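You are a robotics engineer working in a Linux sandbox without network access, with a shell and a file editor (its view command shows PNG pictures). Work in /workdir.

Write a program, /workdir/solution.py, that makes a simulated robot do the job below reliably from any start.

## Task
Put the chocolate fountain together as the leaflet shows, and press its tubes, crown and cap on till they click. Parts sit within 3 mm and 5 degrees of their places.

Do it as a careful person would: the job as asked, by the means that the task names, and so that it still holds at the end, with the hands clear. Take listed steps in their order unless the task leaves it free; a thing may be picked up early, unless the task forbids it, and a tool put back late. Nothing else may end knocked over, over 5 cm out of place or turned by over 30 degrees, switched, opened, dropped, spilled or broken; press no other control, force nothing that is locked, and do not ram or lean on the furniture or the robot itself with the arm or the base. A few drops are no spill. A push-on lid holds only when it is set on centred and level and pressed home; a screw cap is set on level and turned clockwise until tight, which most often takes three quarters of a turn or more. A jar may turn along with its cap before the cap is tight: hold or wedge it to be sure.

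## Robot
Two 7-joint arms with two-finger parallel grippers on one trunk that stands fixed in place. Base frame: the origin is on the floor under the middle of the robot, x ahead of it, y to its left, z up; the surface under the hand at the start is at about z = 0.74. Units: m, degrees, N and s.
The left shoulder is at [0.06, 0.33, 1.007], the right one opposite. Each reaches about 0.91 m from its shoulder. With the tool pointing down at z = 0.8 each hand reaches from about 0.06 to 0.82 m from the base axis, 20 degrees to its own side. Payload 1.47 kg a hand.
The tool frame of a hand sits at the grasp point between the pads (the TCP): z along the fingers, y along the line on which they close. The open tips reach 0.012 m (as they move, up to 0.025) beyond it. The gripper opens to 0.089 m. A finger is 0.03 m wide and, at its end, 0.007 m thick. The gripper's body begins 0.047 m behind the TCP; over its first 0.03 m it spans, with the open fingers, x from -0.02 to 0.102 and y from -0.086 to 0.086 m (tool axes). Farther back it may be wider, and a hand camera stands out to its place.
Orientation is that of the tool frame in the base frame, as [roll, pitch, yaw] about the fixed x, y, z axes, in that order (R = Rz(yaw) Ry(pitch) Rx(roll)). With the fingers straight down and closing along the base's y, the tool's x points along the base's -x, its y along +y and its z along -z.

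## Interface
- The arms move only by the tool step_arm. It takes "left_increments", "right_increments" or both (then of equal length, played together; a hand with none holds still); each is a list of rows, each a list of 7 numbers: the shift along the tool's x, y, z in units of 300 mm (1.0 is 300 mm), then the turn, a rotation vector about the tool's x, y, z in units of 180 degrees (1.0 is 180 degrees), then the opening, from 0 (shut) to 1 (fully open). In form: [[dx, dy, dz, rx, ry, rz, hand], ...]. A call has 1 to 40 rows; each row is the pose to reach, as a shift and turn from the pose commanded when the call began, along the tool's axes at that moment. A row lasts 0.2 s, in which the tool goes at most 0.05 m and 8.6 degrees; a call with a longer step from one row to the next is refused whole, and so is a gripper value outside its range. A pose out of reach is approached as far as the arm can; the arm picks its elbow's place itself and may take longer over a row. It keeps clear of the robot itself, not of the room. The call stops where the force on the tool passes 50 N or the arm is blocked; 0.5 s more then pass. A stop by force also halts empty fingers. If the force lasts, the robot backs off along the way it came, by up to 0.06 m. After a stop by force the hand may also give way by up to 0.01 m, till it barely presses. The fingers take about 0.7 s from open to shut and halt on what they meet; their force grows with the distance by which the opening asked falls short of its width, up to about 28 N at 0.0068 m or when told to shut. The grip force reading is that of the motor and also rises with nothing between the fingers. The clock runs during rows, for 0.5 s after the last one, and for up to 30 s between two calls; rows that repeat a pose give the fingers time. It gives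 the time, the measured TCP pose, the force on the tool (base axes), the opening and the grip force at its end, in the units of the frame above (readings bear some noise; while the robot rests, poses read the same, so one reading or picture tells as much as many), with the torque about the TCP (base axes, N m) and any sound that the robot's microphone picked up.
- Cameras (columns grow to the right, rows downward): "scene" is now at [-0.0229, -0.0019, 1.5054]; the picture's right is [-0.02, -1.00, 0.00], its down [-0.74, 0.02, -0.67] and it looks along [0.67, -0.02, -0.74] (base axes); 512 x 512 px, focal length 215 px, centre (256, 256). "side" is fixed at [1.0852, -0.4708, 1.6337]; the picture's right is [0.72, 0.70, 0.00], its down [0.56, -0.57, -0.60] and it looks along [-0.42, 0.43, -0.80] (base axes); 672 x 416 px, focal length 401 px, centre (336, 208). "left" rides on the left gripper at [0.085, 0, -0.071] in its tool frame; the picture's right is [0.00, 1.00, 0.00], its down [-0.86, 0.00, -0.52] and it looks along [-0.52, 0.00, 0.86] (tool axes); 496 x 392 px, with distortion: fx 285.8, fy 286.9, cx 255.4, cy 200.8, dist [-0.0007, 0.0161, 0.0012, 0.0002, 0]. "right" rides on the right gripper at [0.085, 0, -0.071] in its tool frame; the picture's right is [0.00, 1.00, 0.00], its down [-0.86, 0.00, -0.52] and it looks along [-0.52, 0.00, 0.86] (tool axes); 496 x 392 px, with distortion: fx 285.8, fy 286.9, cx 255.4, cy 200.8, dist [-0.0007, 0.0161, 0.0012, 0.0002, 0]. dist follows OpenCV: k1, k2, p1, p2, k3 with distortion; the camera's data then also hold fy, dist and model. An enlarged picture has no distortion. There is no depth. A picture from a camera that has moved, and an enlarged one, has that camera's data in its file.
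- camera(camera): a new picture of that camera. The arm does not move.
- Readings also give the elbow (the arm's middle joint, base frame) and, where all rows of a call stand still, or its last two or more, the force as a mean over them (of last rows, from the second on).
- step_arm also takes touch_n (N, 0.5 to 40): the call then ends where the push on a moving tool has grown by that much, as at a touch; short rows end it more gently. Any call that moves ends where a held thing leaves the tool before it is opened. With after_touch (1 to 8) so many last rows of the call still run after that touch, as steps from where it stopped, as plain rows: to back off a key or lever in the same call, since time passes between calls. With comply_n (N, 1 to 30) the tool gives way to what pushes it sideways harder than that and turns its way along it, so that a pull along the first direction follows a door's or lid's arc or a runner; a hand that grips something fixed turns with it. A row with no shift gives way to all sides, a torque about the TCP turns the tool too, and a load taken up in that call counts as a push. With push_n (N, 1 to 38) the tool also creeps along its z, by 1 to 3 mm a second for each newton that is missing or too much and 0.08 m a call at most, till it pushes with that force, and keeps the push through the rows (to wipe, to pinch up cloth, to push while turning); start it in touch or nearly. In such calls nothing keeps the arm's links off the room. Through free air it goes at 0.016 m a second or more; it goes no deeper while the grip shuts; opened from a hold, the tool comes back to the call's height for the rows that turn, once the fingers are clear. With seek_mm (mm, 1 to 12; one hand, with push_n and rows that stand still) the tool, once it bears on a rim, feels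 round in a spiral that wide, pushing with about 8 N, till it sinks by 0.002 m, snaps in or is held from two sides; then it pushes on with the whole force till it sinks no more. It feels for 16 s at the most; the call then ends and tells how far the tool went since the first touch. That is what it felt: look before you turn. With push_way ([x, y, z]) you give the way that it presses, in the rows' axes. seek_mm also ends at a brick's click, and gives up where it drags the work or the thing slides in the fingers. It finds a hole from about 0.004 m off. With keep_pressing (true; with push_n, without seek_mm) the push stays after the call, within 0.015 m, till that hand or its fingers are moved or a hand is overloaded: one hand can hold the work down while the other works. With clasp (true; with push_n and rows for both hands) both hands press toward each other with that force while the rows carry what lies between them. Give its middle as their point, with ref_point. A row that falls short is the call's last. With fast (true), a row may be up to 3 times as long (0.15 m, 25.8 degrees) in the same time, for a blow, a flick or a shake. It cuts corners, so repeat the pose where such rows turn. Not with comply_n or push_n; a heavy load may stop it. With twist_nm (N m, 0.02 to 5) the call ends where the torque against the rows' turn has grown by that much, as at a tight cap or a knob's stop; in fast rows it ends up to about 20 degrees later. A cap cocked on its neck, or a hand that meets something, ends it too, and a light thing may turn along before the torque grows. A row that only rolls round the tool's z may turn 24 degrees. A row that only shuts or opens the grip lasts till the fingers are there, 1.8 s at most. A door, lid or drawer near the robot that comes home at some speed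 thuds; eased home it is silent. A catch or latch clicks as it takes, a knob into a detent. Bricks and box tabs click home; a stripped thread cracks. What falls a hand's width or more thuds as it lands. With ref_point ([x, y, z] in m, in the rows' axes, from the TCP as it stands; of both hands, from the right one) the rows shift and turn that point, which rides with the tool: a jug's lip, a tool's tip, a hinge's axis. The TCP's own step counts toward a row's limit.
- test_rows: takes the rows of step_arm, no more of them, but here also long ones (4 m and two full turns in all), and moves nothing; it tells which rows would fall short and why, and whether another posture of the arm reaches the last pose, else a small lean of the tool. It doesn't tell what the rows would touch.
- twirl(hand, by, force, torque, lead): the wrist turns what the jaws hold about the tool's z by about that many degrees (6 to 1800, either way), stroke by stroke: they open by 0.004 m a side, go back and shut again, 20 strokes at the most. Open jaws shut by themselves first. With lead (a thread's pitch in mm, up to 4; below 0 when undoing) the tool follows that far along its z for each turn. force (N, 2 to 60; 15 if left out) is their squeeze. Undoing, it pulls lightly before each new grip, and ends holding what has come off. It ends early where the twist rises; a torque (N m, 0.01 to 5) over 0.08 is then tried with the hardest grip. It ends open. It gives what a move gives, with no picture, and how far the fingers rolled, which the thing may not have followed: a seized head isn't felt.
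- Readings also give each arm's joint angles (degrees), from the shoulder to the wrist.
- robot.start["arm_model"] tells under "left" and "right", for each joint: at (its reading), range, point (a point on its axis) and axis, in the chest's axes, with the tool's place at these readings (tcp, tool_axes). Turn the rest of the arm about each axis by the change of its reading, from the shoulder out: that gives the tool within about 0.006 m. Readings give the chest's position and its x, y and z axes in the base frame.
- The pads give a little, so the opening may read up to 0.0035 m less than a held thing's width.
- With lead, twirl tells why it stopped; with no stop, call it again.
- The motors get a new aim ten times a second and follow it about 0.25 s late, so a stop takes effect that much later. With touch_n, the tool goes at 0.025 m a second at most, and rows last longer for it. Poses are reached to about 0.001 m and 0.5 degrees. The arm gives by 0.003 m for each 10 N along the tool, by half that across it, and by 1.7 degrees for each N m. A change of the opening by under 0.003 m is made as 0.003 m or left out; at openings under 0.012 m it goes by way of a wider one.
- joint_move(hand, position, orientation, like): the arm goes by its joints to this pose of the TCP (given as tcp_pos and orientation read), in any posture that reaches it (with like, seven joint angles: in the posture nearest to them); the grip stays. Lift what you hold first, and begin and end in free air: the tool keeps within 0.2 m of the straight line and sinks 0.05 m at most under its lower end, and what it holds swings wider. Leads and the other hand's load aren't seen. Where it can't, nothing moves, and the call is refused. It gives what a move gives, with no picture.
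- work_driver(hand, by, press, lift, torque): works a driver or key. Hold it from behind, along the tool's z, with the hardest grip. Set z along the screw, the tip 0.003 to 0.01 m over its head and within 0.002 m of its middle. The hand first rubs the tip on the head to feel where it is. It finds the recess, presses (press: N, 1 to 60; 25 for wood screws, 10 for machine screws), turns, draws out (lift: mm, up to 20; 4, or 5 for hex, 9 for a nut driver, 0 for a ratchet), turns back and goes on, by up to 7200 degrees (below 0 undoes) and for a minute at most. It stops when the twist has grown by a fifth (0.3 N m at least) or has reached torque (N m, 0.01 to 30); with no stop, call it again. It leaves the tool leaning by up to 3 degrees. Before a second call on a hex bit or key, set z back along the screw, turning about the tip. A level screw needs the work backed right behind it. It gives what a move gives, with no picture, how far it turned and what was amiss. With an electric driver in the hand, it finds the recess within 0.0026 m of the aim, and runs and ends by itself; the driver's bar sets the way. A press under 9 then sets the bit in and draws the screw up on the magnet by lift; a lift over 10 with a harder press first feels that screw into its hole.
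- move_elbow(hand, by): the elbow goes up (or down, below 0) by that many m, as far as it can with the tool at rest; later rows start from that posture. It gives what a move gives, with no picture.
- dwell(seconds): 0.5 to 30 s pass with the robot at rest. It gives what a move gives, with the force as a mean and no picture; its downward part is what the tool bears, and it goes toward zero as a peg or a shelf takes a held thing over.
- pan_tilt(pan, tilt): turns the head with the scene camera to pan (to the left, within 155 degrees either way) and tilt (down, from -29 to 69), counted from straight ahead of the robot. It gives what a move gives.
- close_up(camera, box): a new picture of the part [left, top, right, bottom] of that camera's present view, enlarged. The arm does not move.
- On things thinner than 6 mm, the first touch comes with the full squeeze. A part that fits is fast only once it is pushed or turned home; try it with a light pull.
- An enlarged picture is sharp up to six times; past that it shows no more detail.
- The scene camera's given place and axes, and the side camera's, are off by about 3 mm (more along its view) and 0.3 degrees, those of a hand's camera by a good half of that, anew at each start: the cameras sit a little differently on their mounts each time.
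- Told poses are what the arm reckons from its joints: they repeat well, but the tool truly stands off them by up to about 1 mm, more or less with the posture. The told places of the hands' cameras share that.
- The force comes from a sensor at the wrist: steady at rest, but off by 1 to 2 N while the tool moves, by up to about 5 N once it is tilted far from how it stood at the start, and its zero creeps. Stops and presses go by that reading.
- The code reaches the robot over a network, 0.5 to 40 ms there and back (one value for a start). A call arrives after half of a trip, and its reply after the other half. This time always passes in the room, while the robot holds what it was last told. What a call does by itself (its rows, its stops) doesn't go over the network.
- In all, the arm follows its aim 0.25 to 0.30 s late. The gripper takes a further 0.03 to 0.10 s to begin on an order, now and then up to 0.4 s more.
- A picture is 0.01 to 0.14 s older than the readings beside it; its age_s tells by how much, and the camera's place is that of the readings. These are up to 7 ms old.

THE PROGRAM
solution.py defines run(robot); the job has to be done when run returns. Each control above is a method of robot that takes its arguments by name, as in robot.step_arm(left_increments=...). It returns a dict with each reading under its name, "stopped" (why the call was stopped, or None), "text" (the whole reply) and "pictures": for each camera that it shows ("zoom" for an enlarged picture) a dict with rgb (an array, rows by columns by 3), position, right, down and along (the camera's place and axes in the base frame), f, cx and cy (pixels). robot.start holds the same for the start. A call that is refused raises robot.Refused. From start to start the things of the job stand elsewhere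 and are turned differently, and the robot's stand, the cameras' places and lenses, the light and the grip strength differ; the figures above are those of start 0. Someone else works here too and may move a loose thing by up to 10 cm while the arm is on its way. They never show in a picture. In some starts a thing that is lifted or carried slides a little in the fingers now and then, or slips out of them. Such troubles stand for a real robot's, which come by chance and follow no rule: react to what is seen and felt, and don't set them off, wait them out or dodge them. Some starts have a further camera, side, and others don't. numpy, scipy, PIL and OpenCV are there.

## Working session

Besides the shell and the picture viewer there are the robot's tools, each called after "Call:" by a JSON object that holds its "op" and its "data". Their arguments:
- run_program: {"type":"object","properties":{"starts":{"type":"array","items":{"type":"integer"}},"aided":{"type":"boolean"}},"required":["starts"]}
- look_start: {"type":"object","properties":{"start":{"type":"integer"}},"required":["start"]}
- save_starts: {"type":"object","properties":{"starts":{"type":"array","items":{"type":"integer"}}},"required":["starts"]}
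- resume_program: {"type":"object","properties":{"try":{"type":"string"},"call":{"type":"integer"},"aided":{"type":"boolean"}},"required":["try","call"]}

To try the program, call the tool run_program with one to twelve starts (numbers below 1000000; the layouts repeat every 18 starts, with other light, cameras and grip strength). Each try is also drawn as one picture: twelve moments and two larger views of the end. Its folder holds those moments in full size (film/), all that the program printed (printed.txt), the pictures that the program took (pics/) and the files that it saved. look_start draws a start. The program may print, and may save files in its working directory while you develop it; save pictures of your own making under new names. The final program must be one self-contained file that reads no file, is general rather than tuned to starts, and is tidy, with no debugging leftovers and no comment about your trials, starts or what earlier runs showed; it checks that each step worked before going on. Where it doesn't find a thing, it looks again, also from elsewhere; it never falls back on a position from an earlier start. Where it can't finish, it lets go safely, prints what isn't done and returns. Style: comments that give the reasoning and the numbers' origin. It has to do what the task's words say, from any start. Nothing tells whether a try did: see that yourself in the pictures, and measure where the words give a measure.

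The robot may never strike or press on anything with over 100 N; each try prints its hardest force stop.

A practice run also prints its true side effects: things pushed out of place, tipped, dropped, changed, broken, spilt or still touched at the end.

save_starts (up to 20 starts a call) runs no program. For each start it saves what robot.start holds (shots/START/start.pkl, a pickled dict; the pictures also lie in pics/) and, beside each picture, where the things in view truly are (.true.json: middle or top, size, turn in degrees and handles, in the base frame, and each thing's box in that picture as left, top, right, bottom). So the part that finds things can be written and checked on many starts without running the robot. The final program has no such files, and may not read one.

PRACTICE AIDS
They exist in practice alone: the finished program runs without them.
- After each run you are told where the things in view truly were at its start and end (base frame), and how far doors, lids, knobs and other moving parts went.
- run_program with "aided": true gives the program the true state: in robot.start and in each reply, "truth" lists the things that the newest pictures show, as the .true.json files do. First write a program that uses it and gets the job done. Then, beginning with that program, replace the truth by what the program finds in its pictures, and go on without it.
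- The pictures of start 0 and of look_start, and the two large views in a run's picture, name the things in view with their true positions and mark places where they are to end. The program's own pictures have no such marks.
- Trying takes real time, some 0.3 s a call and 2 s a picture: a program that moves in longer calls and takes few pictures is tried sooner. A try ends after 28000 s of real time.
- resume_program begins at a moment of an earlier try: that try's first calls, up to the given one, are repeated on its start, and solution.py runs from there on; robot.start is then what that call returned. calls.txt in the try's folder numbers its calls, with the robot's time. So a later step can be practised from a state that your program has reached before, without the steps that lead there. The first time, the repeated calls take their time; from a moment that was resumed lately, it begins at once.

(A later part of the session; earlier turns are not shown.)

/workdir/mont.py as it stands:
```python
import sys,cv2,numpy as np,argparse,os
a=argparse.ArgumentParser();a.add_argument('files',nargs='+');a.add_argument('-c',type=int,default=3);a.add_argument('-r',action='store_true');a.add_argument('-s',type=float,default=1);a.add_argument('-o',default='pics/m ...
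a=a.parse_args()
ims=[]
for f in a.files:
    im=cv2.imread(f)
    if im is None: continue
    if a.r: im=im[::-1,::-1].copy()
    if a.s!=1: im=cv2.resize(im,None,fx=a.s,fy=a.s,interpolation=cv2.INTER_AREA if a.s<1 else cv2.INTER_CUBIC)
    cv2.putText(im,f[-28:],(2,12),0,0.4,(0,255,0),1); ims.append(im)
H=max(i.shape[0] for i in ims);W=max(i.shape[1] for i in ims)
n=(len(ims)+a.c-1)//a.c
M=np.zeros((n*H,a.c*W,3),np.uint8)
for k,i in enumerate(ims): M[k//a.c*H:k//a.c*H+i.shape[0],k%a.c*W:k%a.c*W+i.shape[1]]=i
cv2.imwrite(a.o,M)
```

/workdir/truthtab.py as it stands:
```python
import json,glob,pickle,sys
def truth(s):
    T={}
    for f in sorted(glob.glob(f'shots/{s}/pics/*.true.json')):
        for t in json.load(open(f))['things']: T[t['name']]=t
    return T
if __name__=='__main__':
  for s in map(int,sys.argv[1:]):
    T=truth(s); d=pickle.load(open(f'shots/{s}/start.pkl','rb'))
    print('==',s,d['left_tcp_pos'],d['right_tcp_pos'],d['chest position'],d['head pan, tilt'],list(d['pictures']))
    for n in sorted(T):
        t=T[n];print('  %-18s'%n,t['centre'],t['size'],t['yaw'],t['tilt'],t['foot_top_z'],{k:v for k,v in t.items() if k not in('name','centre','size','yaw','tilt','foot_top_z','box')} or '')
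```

View /workdir/pics/m.png

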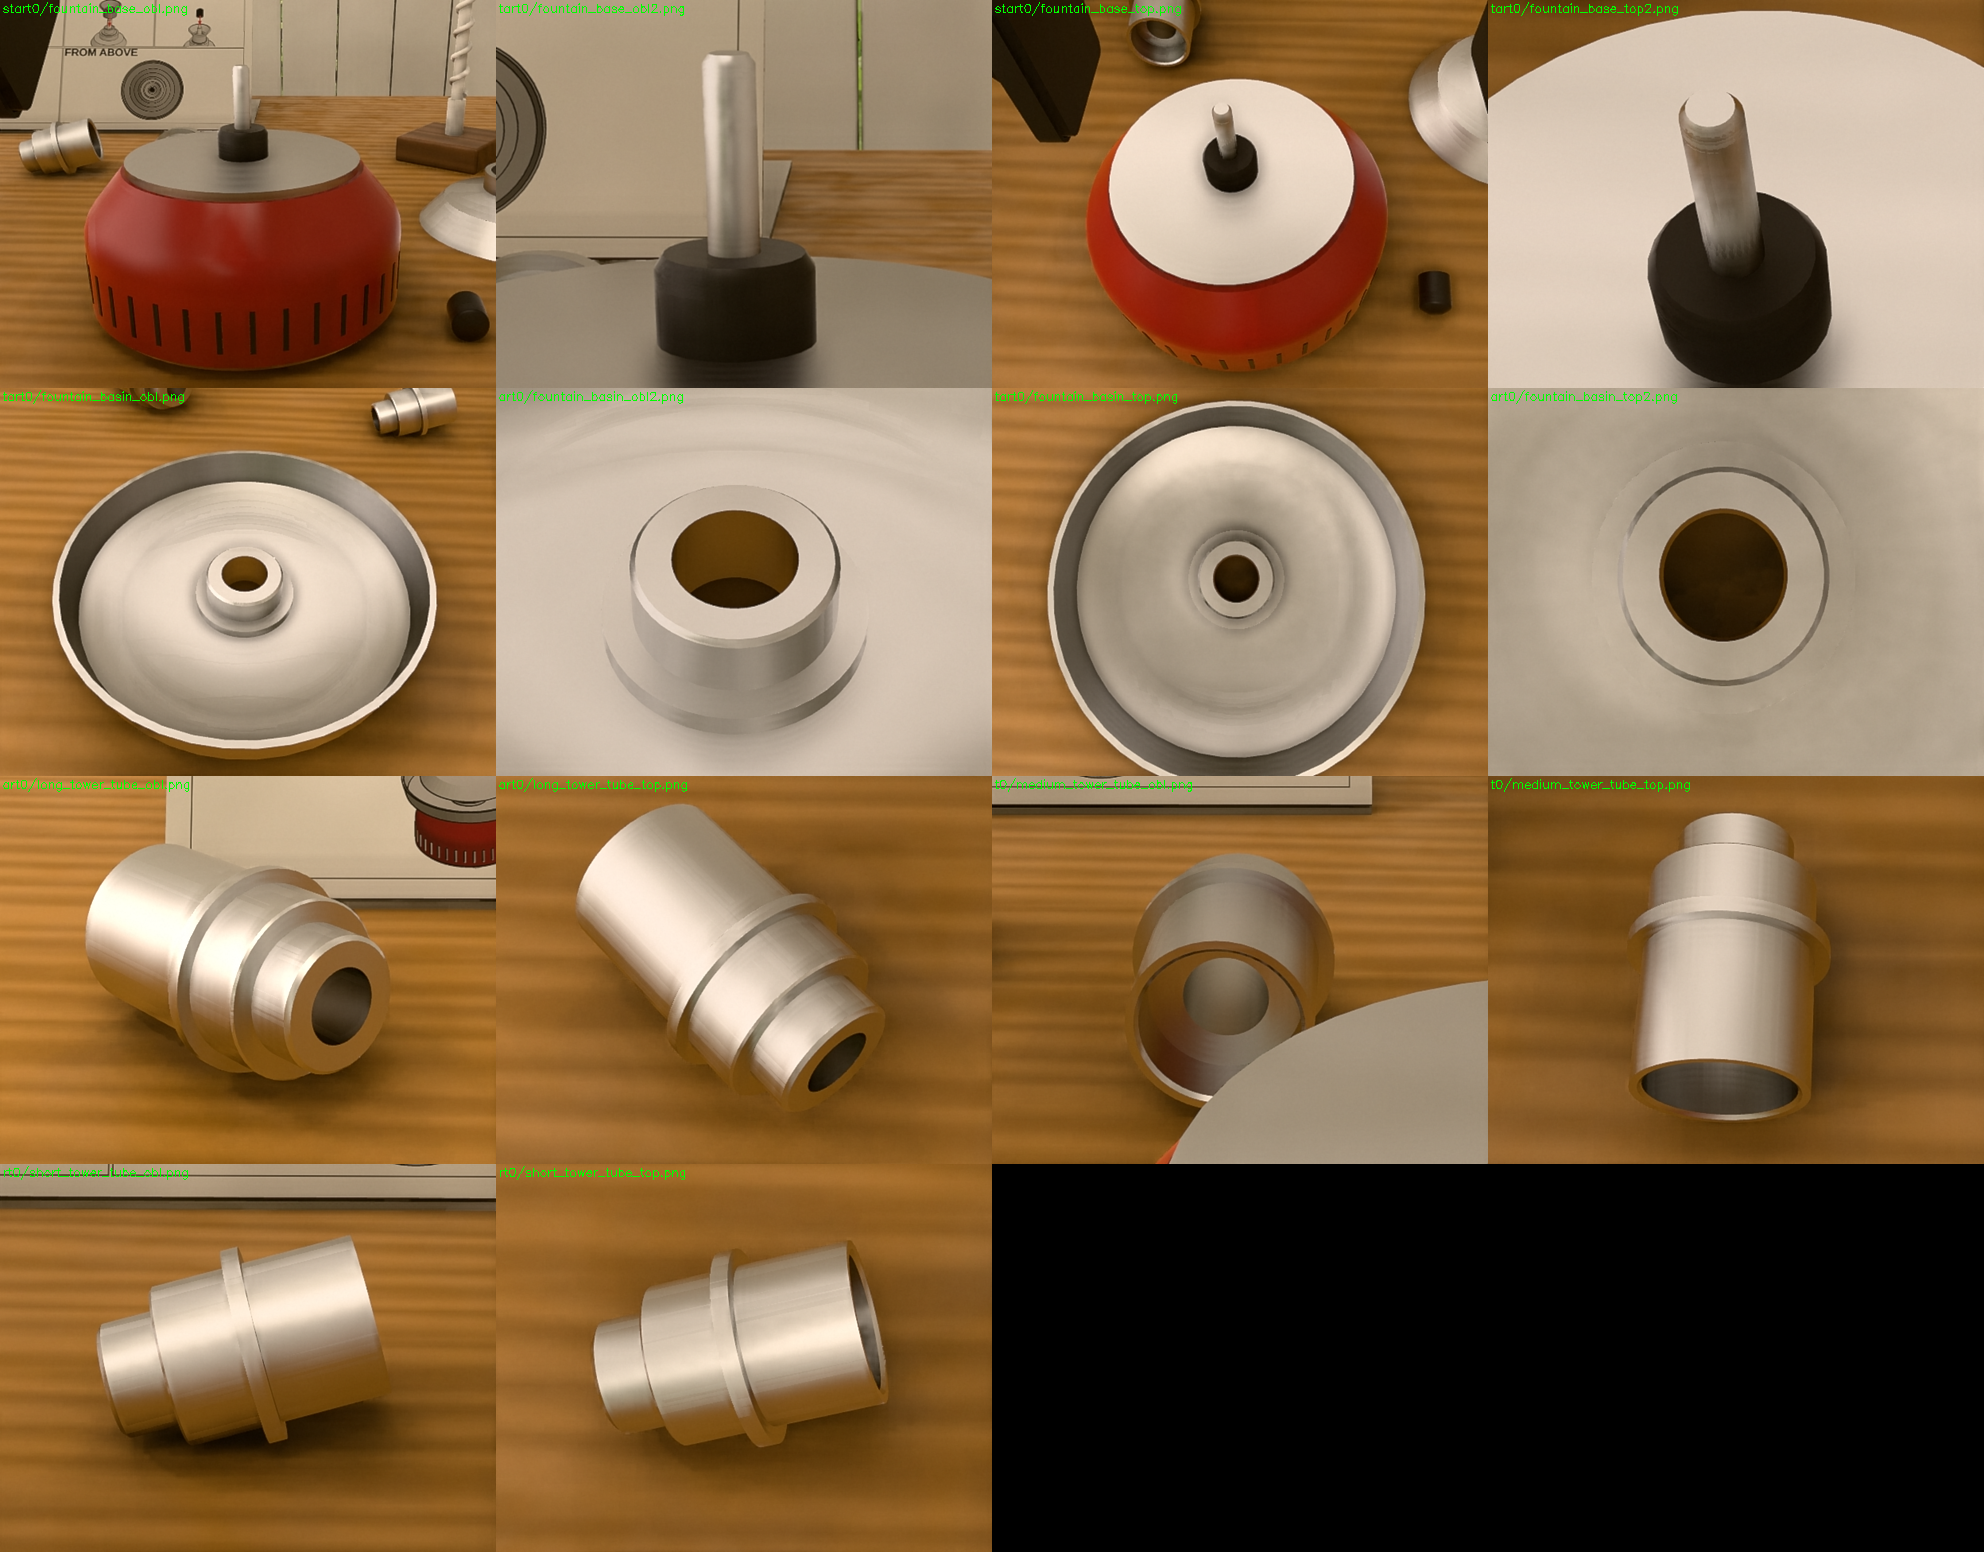

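View /workdir/pics/m2.png

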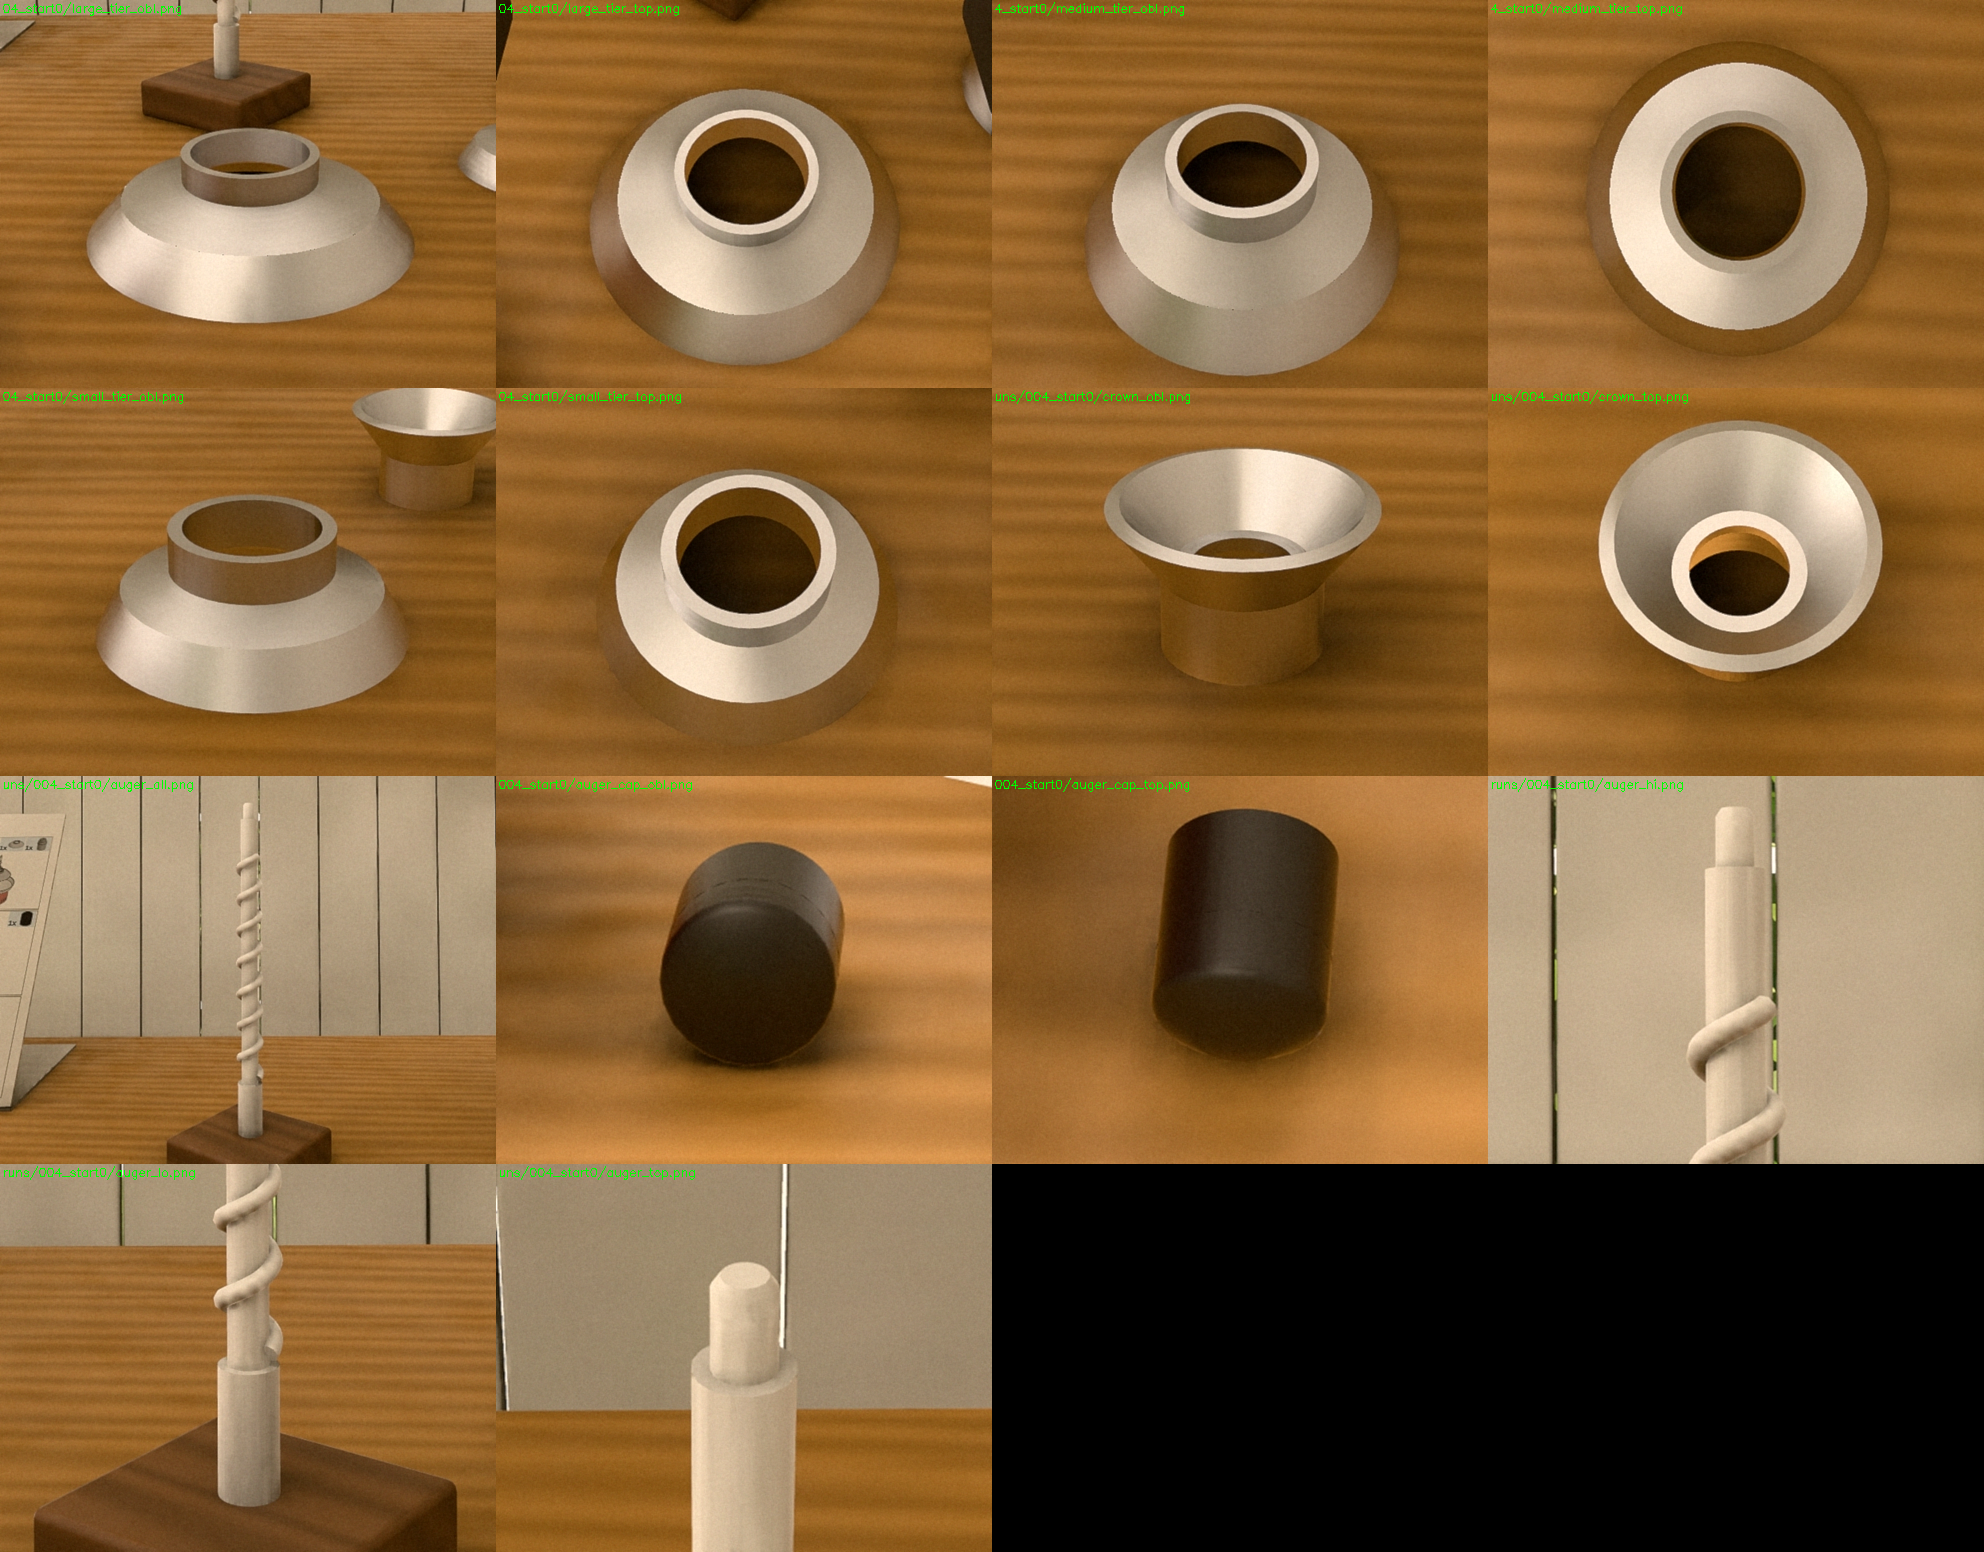

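```bash
cd /workdir && python3 mont.py -c 3 $(for i in 1 2 3 4 5 6 7 8 9; do echo shots/$i/pics/000_side.png; done); python3 mont.py -o pics/m2.png -c 4 $(for i in 10 11 12 13 14 15 16 17; do echo shots/$i/pics/000_scene.png; done)
```

```text
(no output)
```

View /workdir/pics/m.png

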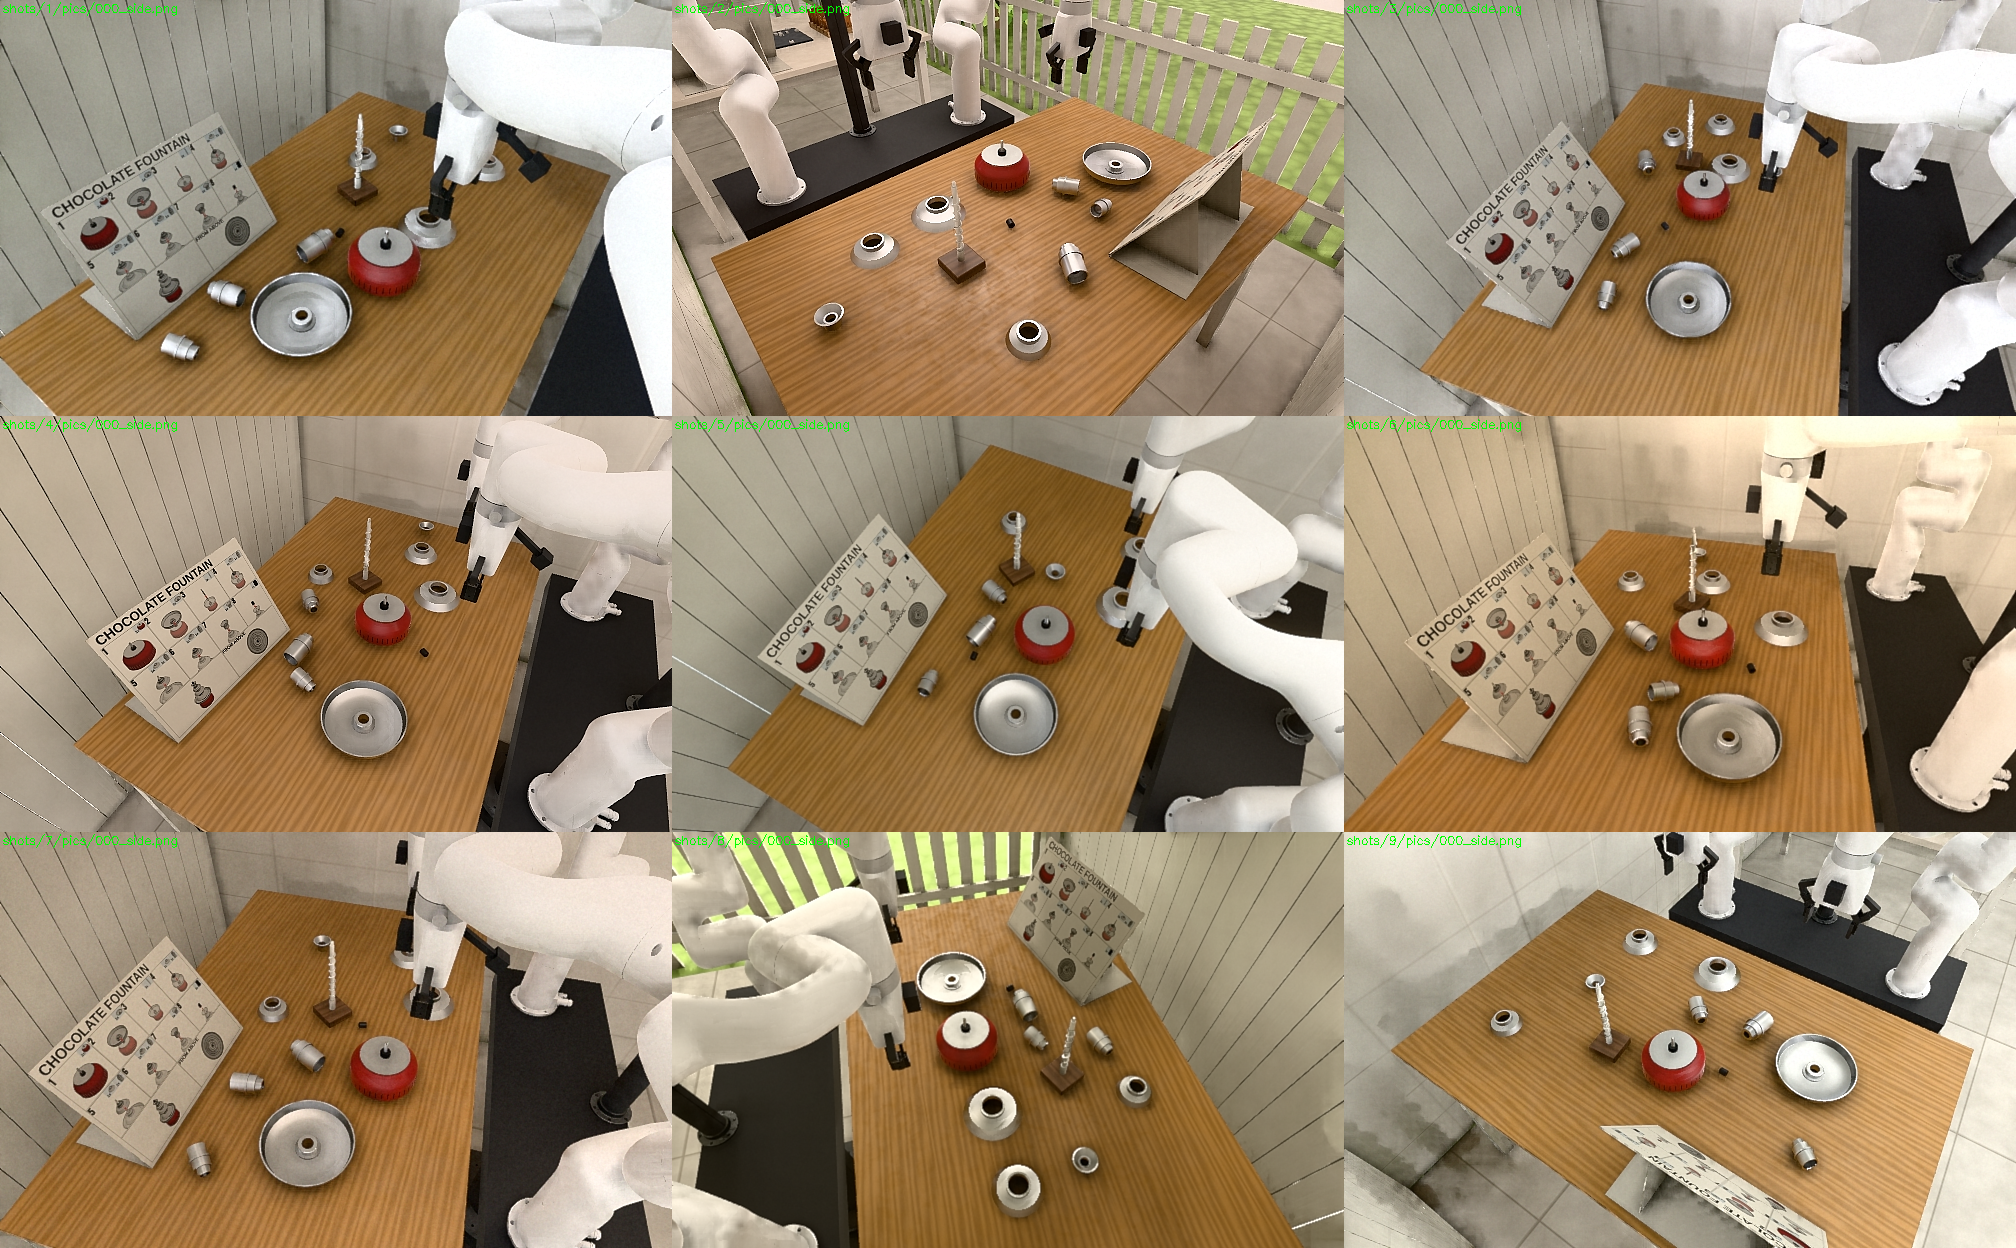

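View /workdir/pics/m2.png

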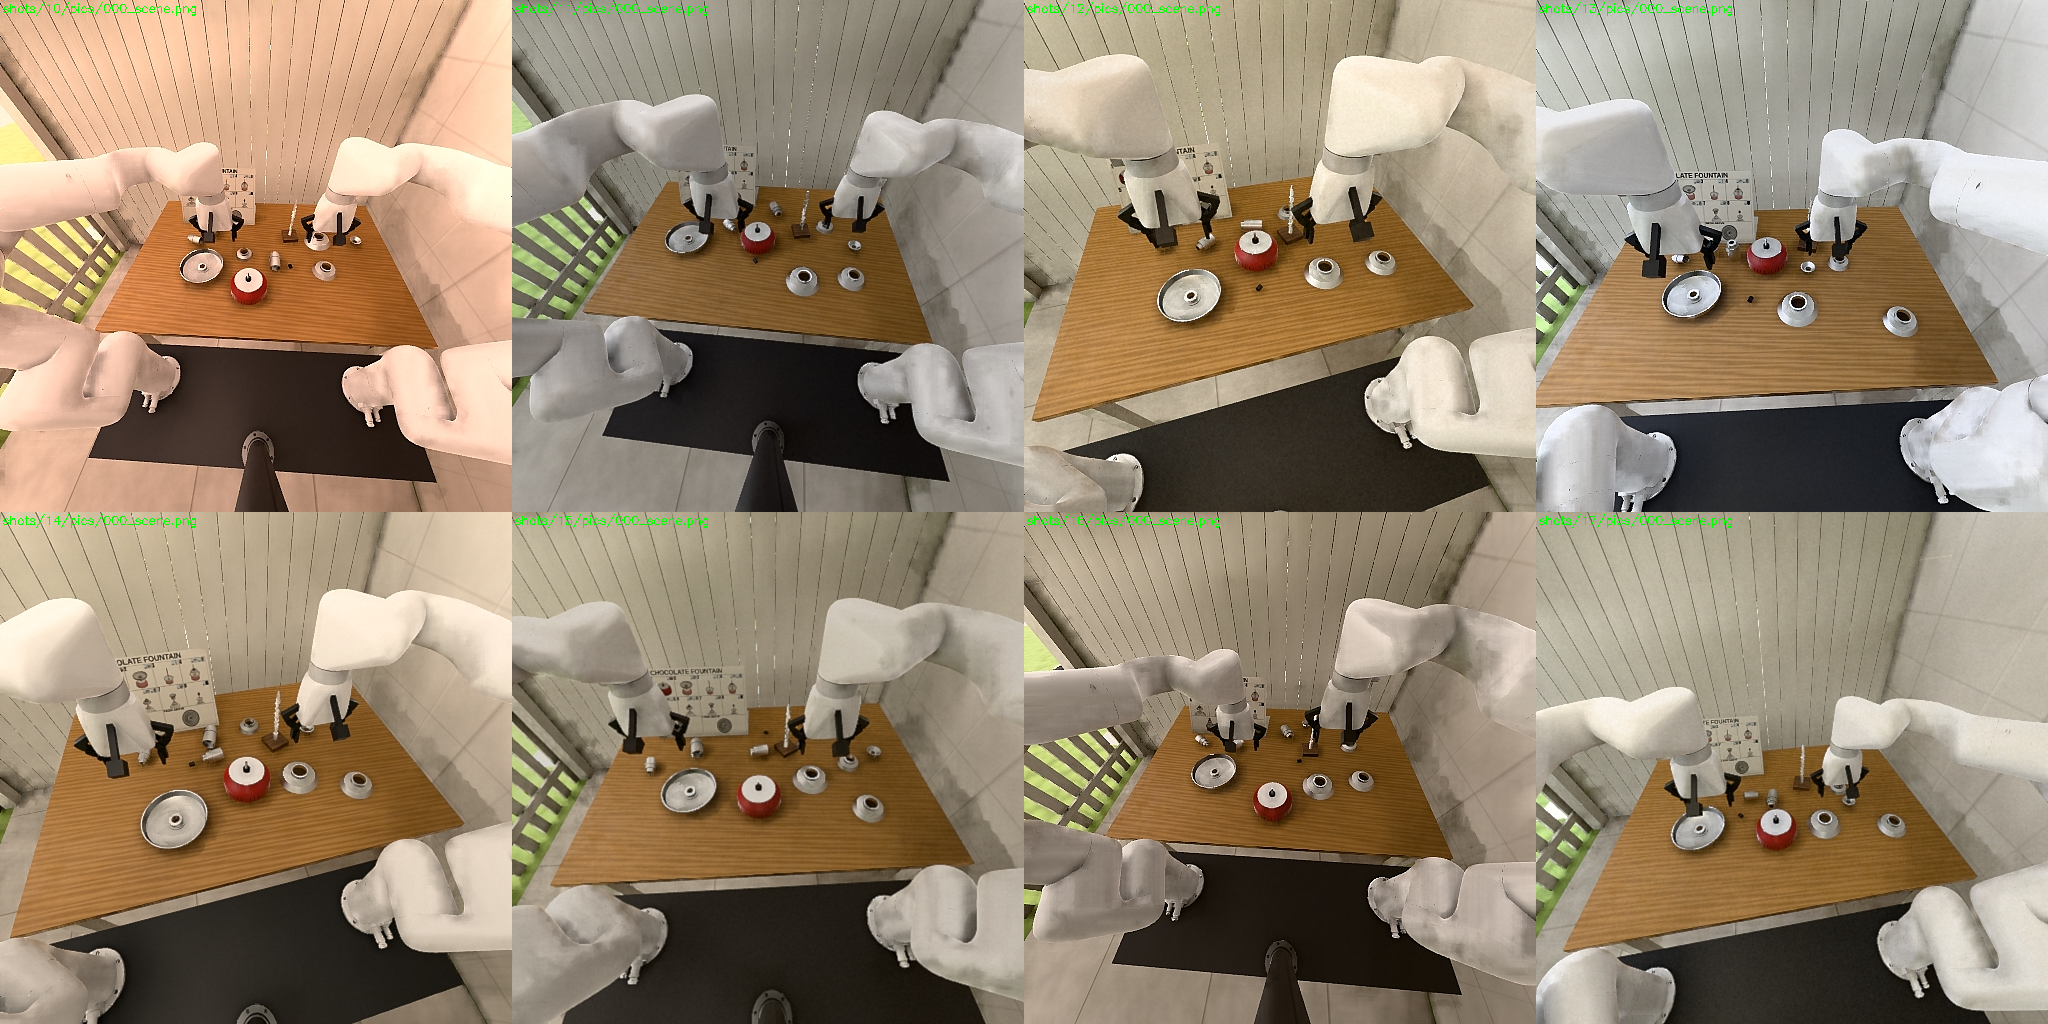

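Call:
{"op": "save_starts", "data": {"starts": [18,19,31,36,49,180,1813,90009,500004,777777]}}

```text
shots/18: start.pkl, pics/000_scene.true.json, pics/000_right.true.json, pics/000_left.true.json, pics/000_side.true.json
shots/19: start.pkl, pics/000_scene.true.json, pics/000_right.true.json, pics/000_left.true.json, pics/000_side.true.json
shots/31: start.pkl, pics/000_scene.true.json, pics/000_right.true.json, pics/000_left.true.json, pics/000_side.true.json
shots/36: start.pkl, pics/000_scene.true.json, pics/000_right.true.json, pics/000_left.true.json, pics/000_side.true.json
shots/49: start.pkl, pics/000_scene.true.json, pics/000_right.true.json, pics/000_left.true.json, pics/000_side.true.json
shots/180: start.pkl, pics/000_scene.true.json, pics/000_right.true.json, pics/000_left.true.json, pics/000_side.true.json
shots/1813: start.pkl, pics/000_scene.true.json, pics/000_right.true.json, pics/000_left.true.json, pics/000_side.true.json
shots/90009: start.pkl, pics/000_scene.true.json, pics/000_right.true.json, pics/000_left.true.json, pics/000_side.true.json
shots/500004: start.pkl, pics/000_scene.true.json, pics/000_right.true.json, pics/000_left.true.json, pics/000_side.true.json
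shots/777777: start.pkl, pics/000_scene.true.json, pics/000_right.true.json, pics/000_left.true.json, pics/000_side.true.json
```

```bash
cd /workdir && python3 truthtab.py 18 36 180 19 31 49 1813 90009 500004 777777
```

```text
== 18 [0.375, 0.112, 1.0831] [0.3538, -0.1686, 1.1406] [0.0001, 0.0001, 1.0071] [-0.9, 47.9] ['scene', 'right', 'left', 'side']
  auger              [0.776, -0.17, 0.873] [0.018, 0.018, 0.219] -127.0 0 [0.764, 0.983] 
  auger cap          [0.459, -0.106, 0.749] [0.018, 0.018, 0.022] 175.0 90 [0.74, 0.758] 
  crown              [0.779, -0.406, 0.756] [0.056, 0.056, 0.033] -84.0 0 [0.74, 0.773] 
  fountain base      [0.497, 0.004, 0.802] [0.16, 0.16, 0.124] 86.0 0 [0.74, 0.864] 
  fountain basin     [0.547, 0.324, 0.758] [0.2, 0.2, 0.036] 26.0 0 [0.74, 0.776] 
  large tier         [0.606, -0.182, 0.759] [0.144, 0.144, 0.038] -95.0 0 [0.74, 0.778] 
  long tower tube    [0.781, 0.412, 0.768] [0.058, 0.058, 0.084] 42.0 85 [0.736, 0.801] 
  medium tier        [0.449, -0.391, 0.757] [0.116, 0.116, 0.035] 136.0 0 [0.74, 0.775] 
  medium tower tube  [0.676, 0.068, 0.766] [0.052, 0.052, 0.072] 179.0 90 [0.74, 0.792] 
  short tower tube   [0.728, 0.183, 0.762] [0.046, 0.046, 0.062] 151.0 103 [0.727, 0.797] 
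  small tier         [0.675, -0.34, 0.756] [0.09, 0.09, 0.032] -98.0 0 [0.74, 0.772] 
== 36 [0.3612, 0.1519, 1.1287] [0.3719, -0.1222, 1.0928] [0.0001, 0.0, 1.0072] [-0.1, 50.1] ['scene', 'right', 'left', 'side']
  auger              [0.776, -0.171, 0.873] [0.018, 0.018, 0.219] -127.0 0 [0.764, 0.983] 
  auger cap          [0.459, -0.106, 0.749] [0.018, 0.018, 0.022] 175.0 90 [0.74, 0.758] 
  crown              [0.779, -0.407, 0.756] [0.056, 0.056, 0.033] -84.0 0 [0.74, 0.773] 
  fountain base      [0.497, 0.004, 0.802] [0.16, 0.16, 0.124] 86.0 0 [0.74, 0.864] 
  fountain basin     [0.547, 0.324, 0.758] [0.2, 0.2, 0.036] 26.0 0 [0.74, 0.776] 
  large tier         [0.606, -0.182, 0.759] [0.144, 0.144, 0.038] -95.0 0 [0.74, 0.778] 
  long tower tube    [0.781, 0.412, 0.768] [0.058, 0.058, 0.084] 42.0 85 [0.736, 0.801] 
  medium tier        [0.449, -0.391, 0.757] [0.116, 0.116, 0.035] 136.0 0 [0.74, 0.775] 
  medium tower tube  [0.676, 0.068, 0.766] [0.052, 0.052, 0.072] 179.0 90 [0.74, 0.792] 
  short tower tube   [0.728, 0.183, 0.762] [0.046, 0.046, 0.062] 151.0 103 [0.727, 0.797] 
  small tier         [0.675, -0.34, 0.756] [0.09, 0.09, 0.032] -98.0 0 [0.74, 0.772] 
== 180 [0.3472, 0.1811, 1.1066] [0.4393, -0.2196, 1.0437] [0.0002, 0.0002, 1.0069] [-2.5, 45.8] ['scene', 'right', 'left', 'side']
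  auger              [0.776, -0.171, 0.873] [0.018, 0.018, 0.219] -127.0 0 [0.764, 0.983] 
  auger cap          [0.459, -0.106, 0.749] [0.018, 0.018, 0.022] 175.0 90 [0.74, 0.758] 
  auger stand        [0.776, -0.171, 0.766] [0.08, 0.08, 0.052] -127.0 0 [0.74, 0.792] 
  crown              [0.779, -0.407, 0.756] [0.056, 0.056, 0.033] -84.0 0 [0.74, 0.773] 
  fountain base      [0.497, 0.004, 0.802] [0.16, 0.16, 0.124] 86.0 0 [0.74, 0.864] 
  fountain basin     [0.547, 0.324, 0.758] [0.2, 0.2, 0.036] 26.0 0 [0.74, 0.776] 
  large tier         [0.606, -0.182, 0.759] [0.144, 0.144, 0.038] -95.0 0 [0.74, 0.778] 
  long tower tube    [0.781, 0.412, 0.768] [0.058, 0.058, 0.084] 42.0 85 [0.736, 0.801] 
  medium tier        [0.449, -0.391, 0.757] [0.116, 0.116, 0.035] 136.0 0 [0.74, 0.775] 
  medium tower tube  [0.676, 0.068, 0.766] [0.052, 0.052, 0.072] 179.0 90 [0.74, 0.792] 
  short tower tube   [0.728, 0.183, 0.762] [0.046, 0.046, 0.062] 151.0 103 [0.727, 0.797] 
  small tier         [0.675, -0.34, 0.756] [0.09, 0.09, 0.032] -98.0 0 [0.74, 0.772] 
== 19 [0.3683, 0.1329, 1.0944] [0.3387, -0.1963, 1.1308] [-0.0002, 0.0001, 1.0072] [-10.3, 46.5] ['scene', 'right', 'left', 'side']
  auger              [0.737, -0.208, 0.873] [0.018, 0.018, 0.219] -107.0 0 [0.764, 0.983] 
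  auger cap          [0.682, -0.048, 0.749] [0.018, 0.018, 0.022] 99.0 90 [0.74, 0.758] 
  crown              [0.785, -0.505, 0.756] [0.056, 0.056, 0.033] -114.0 0 [0.74, 0.773] 
  fountain base      [0.538, -0.014, 0.802] [0.16, 0.16, 0.124] -180.0 0 [0.74, 0.864] 
  fountain basin     [0.6, 0.2, 0.758] [0.2, 0.2, 0.036] -90.0 0 [0.74, 0.776] 
  large tier         [0.523, -0.2, 0.759] [0.144, 0.144, 0.038] -74.0 0 [0.74, 0.778] 
  long tower tube    [0.693, 0.03, 0.768] [0.058, 0.058, 0.084] 76.0 85 [0.736, 0.801] 
  medium tier        [0.502, -0.516, 0.757] [0.116, 0.116, 0.035] -122.0 0 [0.74, 0.775] 
  medium tower tube  [0.76, 0.251, 0.766] [0.052, 0.052, 0.072] -166.0 90 [0.74, 0.792] 
  short tower tube   [0.737, 0.391, 0.762] [0.046, 0.046, 0.062] -159.0 103 [0.733, 0.792] 
  small tier         [0.809, -0.344, 0.756] [0.09, 0.09, 0.032] -58.0 0 [0.74, 0.772] 
== 31 [0.3295, 0.6261, 1.1234] [0.3796, -0.0948, 1.0815] [0.0, 0.0002, 1.0069] [-2.3, 46.0] ['scene', 'right', 'left', 'side']
  auger              [0.783, -0.108, 0.873] [0.018, 0.018, 0.219] -105.0 0 [0.764, 0.983] 
  auger cap          [0.51, 0.121, 0.749] [0.018, 0.018, 0.022] -20.0 90 [0.74, 0.758] 
  crown              [0.634, -0.094, 0.756] [0.056, 0.056, 0.033] 161.0 0 [0.74, 0.773] 
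  fountain base      [0.7, 0.065, 0.802] [0.16, 0.16, 0.124] -87.0 0 [0.74, 0.864] 
  fountain basin     [0.531, 0.325, 0.758] [0.2, 0.2, 0.036] -95.0 0 [0.74, 0.776] 
  large tier         [0.47, -0.045, 0.759] [0.144, 0.144, 0.038] 71.0 0 [0.74, 0.778] 
  long tower tube    [0.729, 0.202, 0.782] [0.058, 0.058, 0.084] -102.0 0 [0.74, 0.824] 
  medium tier        [0.404, -0.385, 0.757] [0.116, 0.116, 0.035] 51.0 0 [0.74, 0.775] 
  medium tower tube  [0.748, 0.295, 0.776] [0.052, 0.052, 0.072] -101.0 0 [0.74, 0.812] 
  short tower tube   [0.711, 0.418, 0.762] [0.046, 0.046, 0.062] 27.0 103 [0.729, 0.795] 
  small tier         [0.677, -0.224, 0.756] [0.09, 0.09, 0.032] -89.0 0 [0.74, 0.772] 
== 49 [0.3295, 0.6263, 1.0799] [0.3818, -0.0866, 1.0678] [0.0, -0.0, 1.007] [-3.6, 53.5] ['scene', 'right', 'left', 'side']
  auger              [0.783, -0.108, 0.873] [0.018, 0.018, 0.219] -105.0 0 [0.764, 0.983] 
  auger cap          [0.51, 0.122, 0.749] [0.018, 0.018, 0.022] -20.0 90 [0.74, 0.758] 
  crown              [0.634, -0.094, 0.756] [0.056, 0.056, 0.033] 161.0 0 [0.74, 0.773] 
  fountain base      [0.7, 0.065, 0.802] [0.16, 0.16, 0.124] -87.0 0 [0.74, 0.864] 
  fountain basin     [0.531, 0.325, 0.758] [0.2, 0.2, 0.036] -95.0 0 [0.74, 0.776] 
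  large tier         [0.47, -0.045, 0.759] [0.144, 0.144, 0.038] 72.0 0 [0.74, 0.778] 
  long tower tube    [0.729, 0.203, 0.782] [0.058, 0.058, 0.084] -102.0 0 [0.74, 0.824] 
  medium tier        [0.404, -0.385, 0.757] [0.116, 0.116, 0.035] 51.0 0 [0.74, 0.775] 
  medium tower tube  [0.748, 0.295, 0.776] [0.052, 0.052, 0.072] -101.0 0 [0.74, 0.812] 
  short tower tube   [0.711, 0.419, 0.762] [0.046, 0.046, 0.062] 27.0 103 [0.729, 0.795] 
  small tier         [0.677, -0.224, 0.756] [0.09, 0.09, 0.032] -89.0 0 [0.74, 0.772] 
== 1813 [0.3296, 0.6259, 1.1005] [0.3785, -0.1, 1.1032] [0.0, -0.0001, 1.0071] [-5.4, 50.7] ['scene', 'right', 'left', 'side']
  auger              [0.783, -0.108, 0.873] [0.018, 0.018, 0.219] -105.0 0 [0.764, 0.983] 
  auger cap          [0.51, 0.121, 0.749] [0.018, 0.018, 0.022] -20.0 90 [0.74, 0.758] 
  crown              [0.634, -0.094, 0.756] [0.056, 0.056, 0.033] 161.0 0 [0.74, 0.773] 
  fountain base      [0.7, 0.065, 0.802] [0.16, 0.16, 0.124] -87.0 0 [0.74, 0.864] 
  fountain basin     [0.531, 0.325, 0.758] [0.2, 0.2, 0.036] -95.0 0 [0.74, 0.776] 
  large tier         [0.47, -0.045, 0.759] [0.144, 0.144, 0.038] 71.0 0 [0.74, 0.778] 
  long tower tube    [0.729, 0.202, 0.782] [0.058, 0.058, 0.084] -102.0 0 [0.74, 0.824] 
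  medium tier        [0.404, -0.385, 0.757] [0.116, 0.116, 0.035] 51.0 0 [0.74, 0.775] 
  medium tower tube  [0.748, 0.295, 0.776] [0.052, 0.052, 0.072] -101.0 0 [0.74, 0.812] 
  short tower tube   [0.711, 0.418, 0.762] [0.046, 0.046, 0.062] 27.0 103 [0.729, 0.795] 
  small tier         [0.677, -0.224, 0.756] [0.09, 0.09, 0.032] -89.0 0 [0.74, 0.772] 
== 90009 [0.3732, 0.1186, 1.0935] [0.418, -0.1988, 1.0679] [-0.0001, -0.0001, 1.007] [-13.0, 53.2] ['scene', 'right', 'left', 'side']
  auger              [0.728, -0.265, 0.873] [0.018, 0.018, 0.219] -86.0 0 [0.764, 0.983] 
  auger cap          [0.636, 0.027, 0.749] [0.018, 0.018, 0.022] -91.0 90 [0.74, 0.758] 
  auger stand        [0.728, -0.265, 0.766] [0.08, 0.08, 0.052] -86.0 0 [0.74, 0.792] 
  crown              [0.584, -0.433, 0.756] [0.056, 0.056, 0.033] 31.0 0 [0.74, 0.773] 
  fountain base      [0.688, -0.09, 0.802] [0.16, 0.16, 0.124] 98.0 0 [0.74, 0.864] 
  fountain basin     [0.508, 0.22, 0.758] [0.2, 0.2, 0.036] -170.0 0 [0.74, 0.776] 
  large tier         [0.336, -0.166, 0.759] [0.144, 0.144, 0.038] -142.0 0 [0.74, 0.778] 
  long tower tube    [0.474, 0.035, 0.768] [0.058, 0.058, 0.084] 168.0 85 [0.736, 0.801] 
  medium tier        [0.35, -0.446, 0.757] [0.116, 0.116, 0.035] -161.0 0 [0.74, 0.775] 
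  medium tower tube  [0.511, -0.125, 0.766] [0.052, 0.052, 0.072] -135.0 90 [0.74, 0.792] 
  short tower tube   [0.73, 0.286, 0.762] [0.046, 0.046, 0.062] -92.0 103 [0.729, 0.795] 
  small tier         [0.826, -0.557, 0.756] [0.09, 0.09, 0.032] -9.0 0 [0.74, 0.772] 
== 500004 [0.3656, 0.1399, 1.1317] [0.4327, -0.2367, 1.114] [-0.0001, -0.0, 1.0069] [-0.3, 50.1] ['scene', 'right', 'left', 'side']
  auger              [0.776, -0.171, 0.873] [0.018, 0.018, 0.219] -127.0 0 [0.764, 0.983] 
  auger cap          [0.459, -0.106, 0.749] [0.018, 0.018, 0.022] 175.0 90 [0.74, 0.758] 
  crown              [0.779, -0.407, 0.756] [0.056, 0.056, 0.033] -84.0 0 [0.74, 0.773] 
  fountain base      [0.497, 0.004, 0.802] [0.16, 0.16, 0.124] 86.0 0 [0.74, 0.864] 
  fountain basin     [0.547, 0.324, 0.758] [0.2, 0.2, 0.036] 26.0 0 [0.74, 0.776] 
  large tier         [0.606, -0.182, 0.759] [0.144, 0.144, 0.038] -95.0 0 [0.74, 0.778] 
  long tower tube    [0.781, 0.412, 0.768] [0.058, 0.058, 0.084] 42.0 85 [0.736, 0.801] 
  medium tier        [0.449, -0.391, 0.757] [0.116, 0.116, 0.035] 136.0 0 [0.74, 0.775] 
  medium tower tube  [0.676, 0.068, 0.766] [0.052, 0.052, 0.072] 179.0 90 [0.74, 0.792] 
  short tower tube   [0.728, 0.183, 0.762] [0.046, 0.046, 0.062] 151.0 103 [0.727, 0.797] 
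  small tier         [0.675, -0.34, 0.756] [0.09, 0.09, 0.032] -98.0 0 [0.74, 0.772] 
== 777777 [0.4031, 0.2278, 1.0927] [0.3801, -0.0934, 1.1291] [0.0, -0.0001, 1.0069] [-2.4, 49.4] ['scene', 'right', 'left', 'side']
  auger              [0.728, -0.11, 0.873] [0.018, 0.018, 0.219] -59.0 0 [0.764, 0.983] 
  auger cap          [0.842, -0.024, 0.749] [0.018, 0.018, 0.022] 67.0 90 [0.74, 0.758] 
  crown              [0.671, -0.481, 0.756] [0.056, 0.056, 0.033] 9.0 0 [0.74, 0.773] 
  fountain base      [0.464, 0.015, 0.802] [0.16, 0.16, 0.124] 56.0 0 [0.74, 0.864] 
  fountain basin     [0.509, 0.278, 0.758] [0.2, 0.2, 0.036] 89.0 0 [0.74, 0.776] 
  large tier         [0.556, -0.193, 0.759] [0.144, 0.144, 0.038] -91.0 0 [0.74, 0.778] 
  long tower tube    [0.74, 0.284, 0.768] [0.058, 0.058, 0.084] -168.0 85 [0.736, 0.801] 
  medium tier        [0.412, -0.383, 0.757] [0.116, 0.116, 0.035] -52.0 0 [0.74, 0.775] 
  medium tower tube  [0.703, 0.011, 0.766] [0.052, 0.052, 0.072] -80.0 90 [0.74, 0.792] 
  short tower tube   [0.644, 0.461, 0.762] [0.046, 0.046, 0.062] -174.0 103 [0.733, 0.792] 
  small tier         [0.631, -0.367, 0.756] [0.09, 0.09, 0.032] -108.0 0 [0.74, 0.772] 
```

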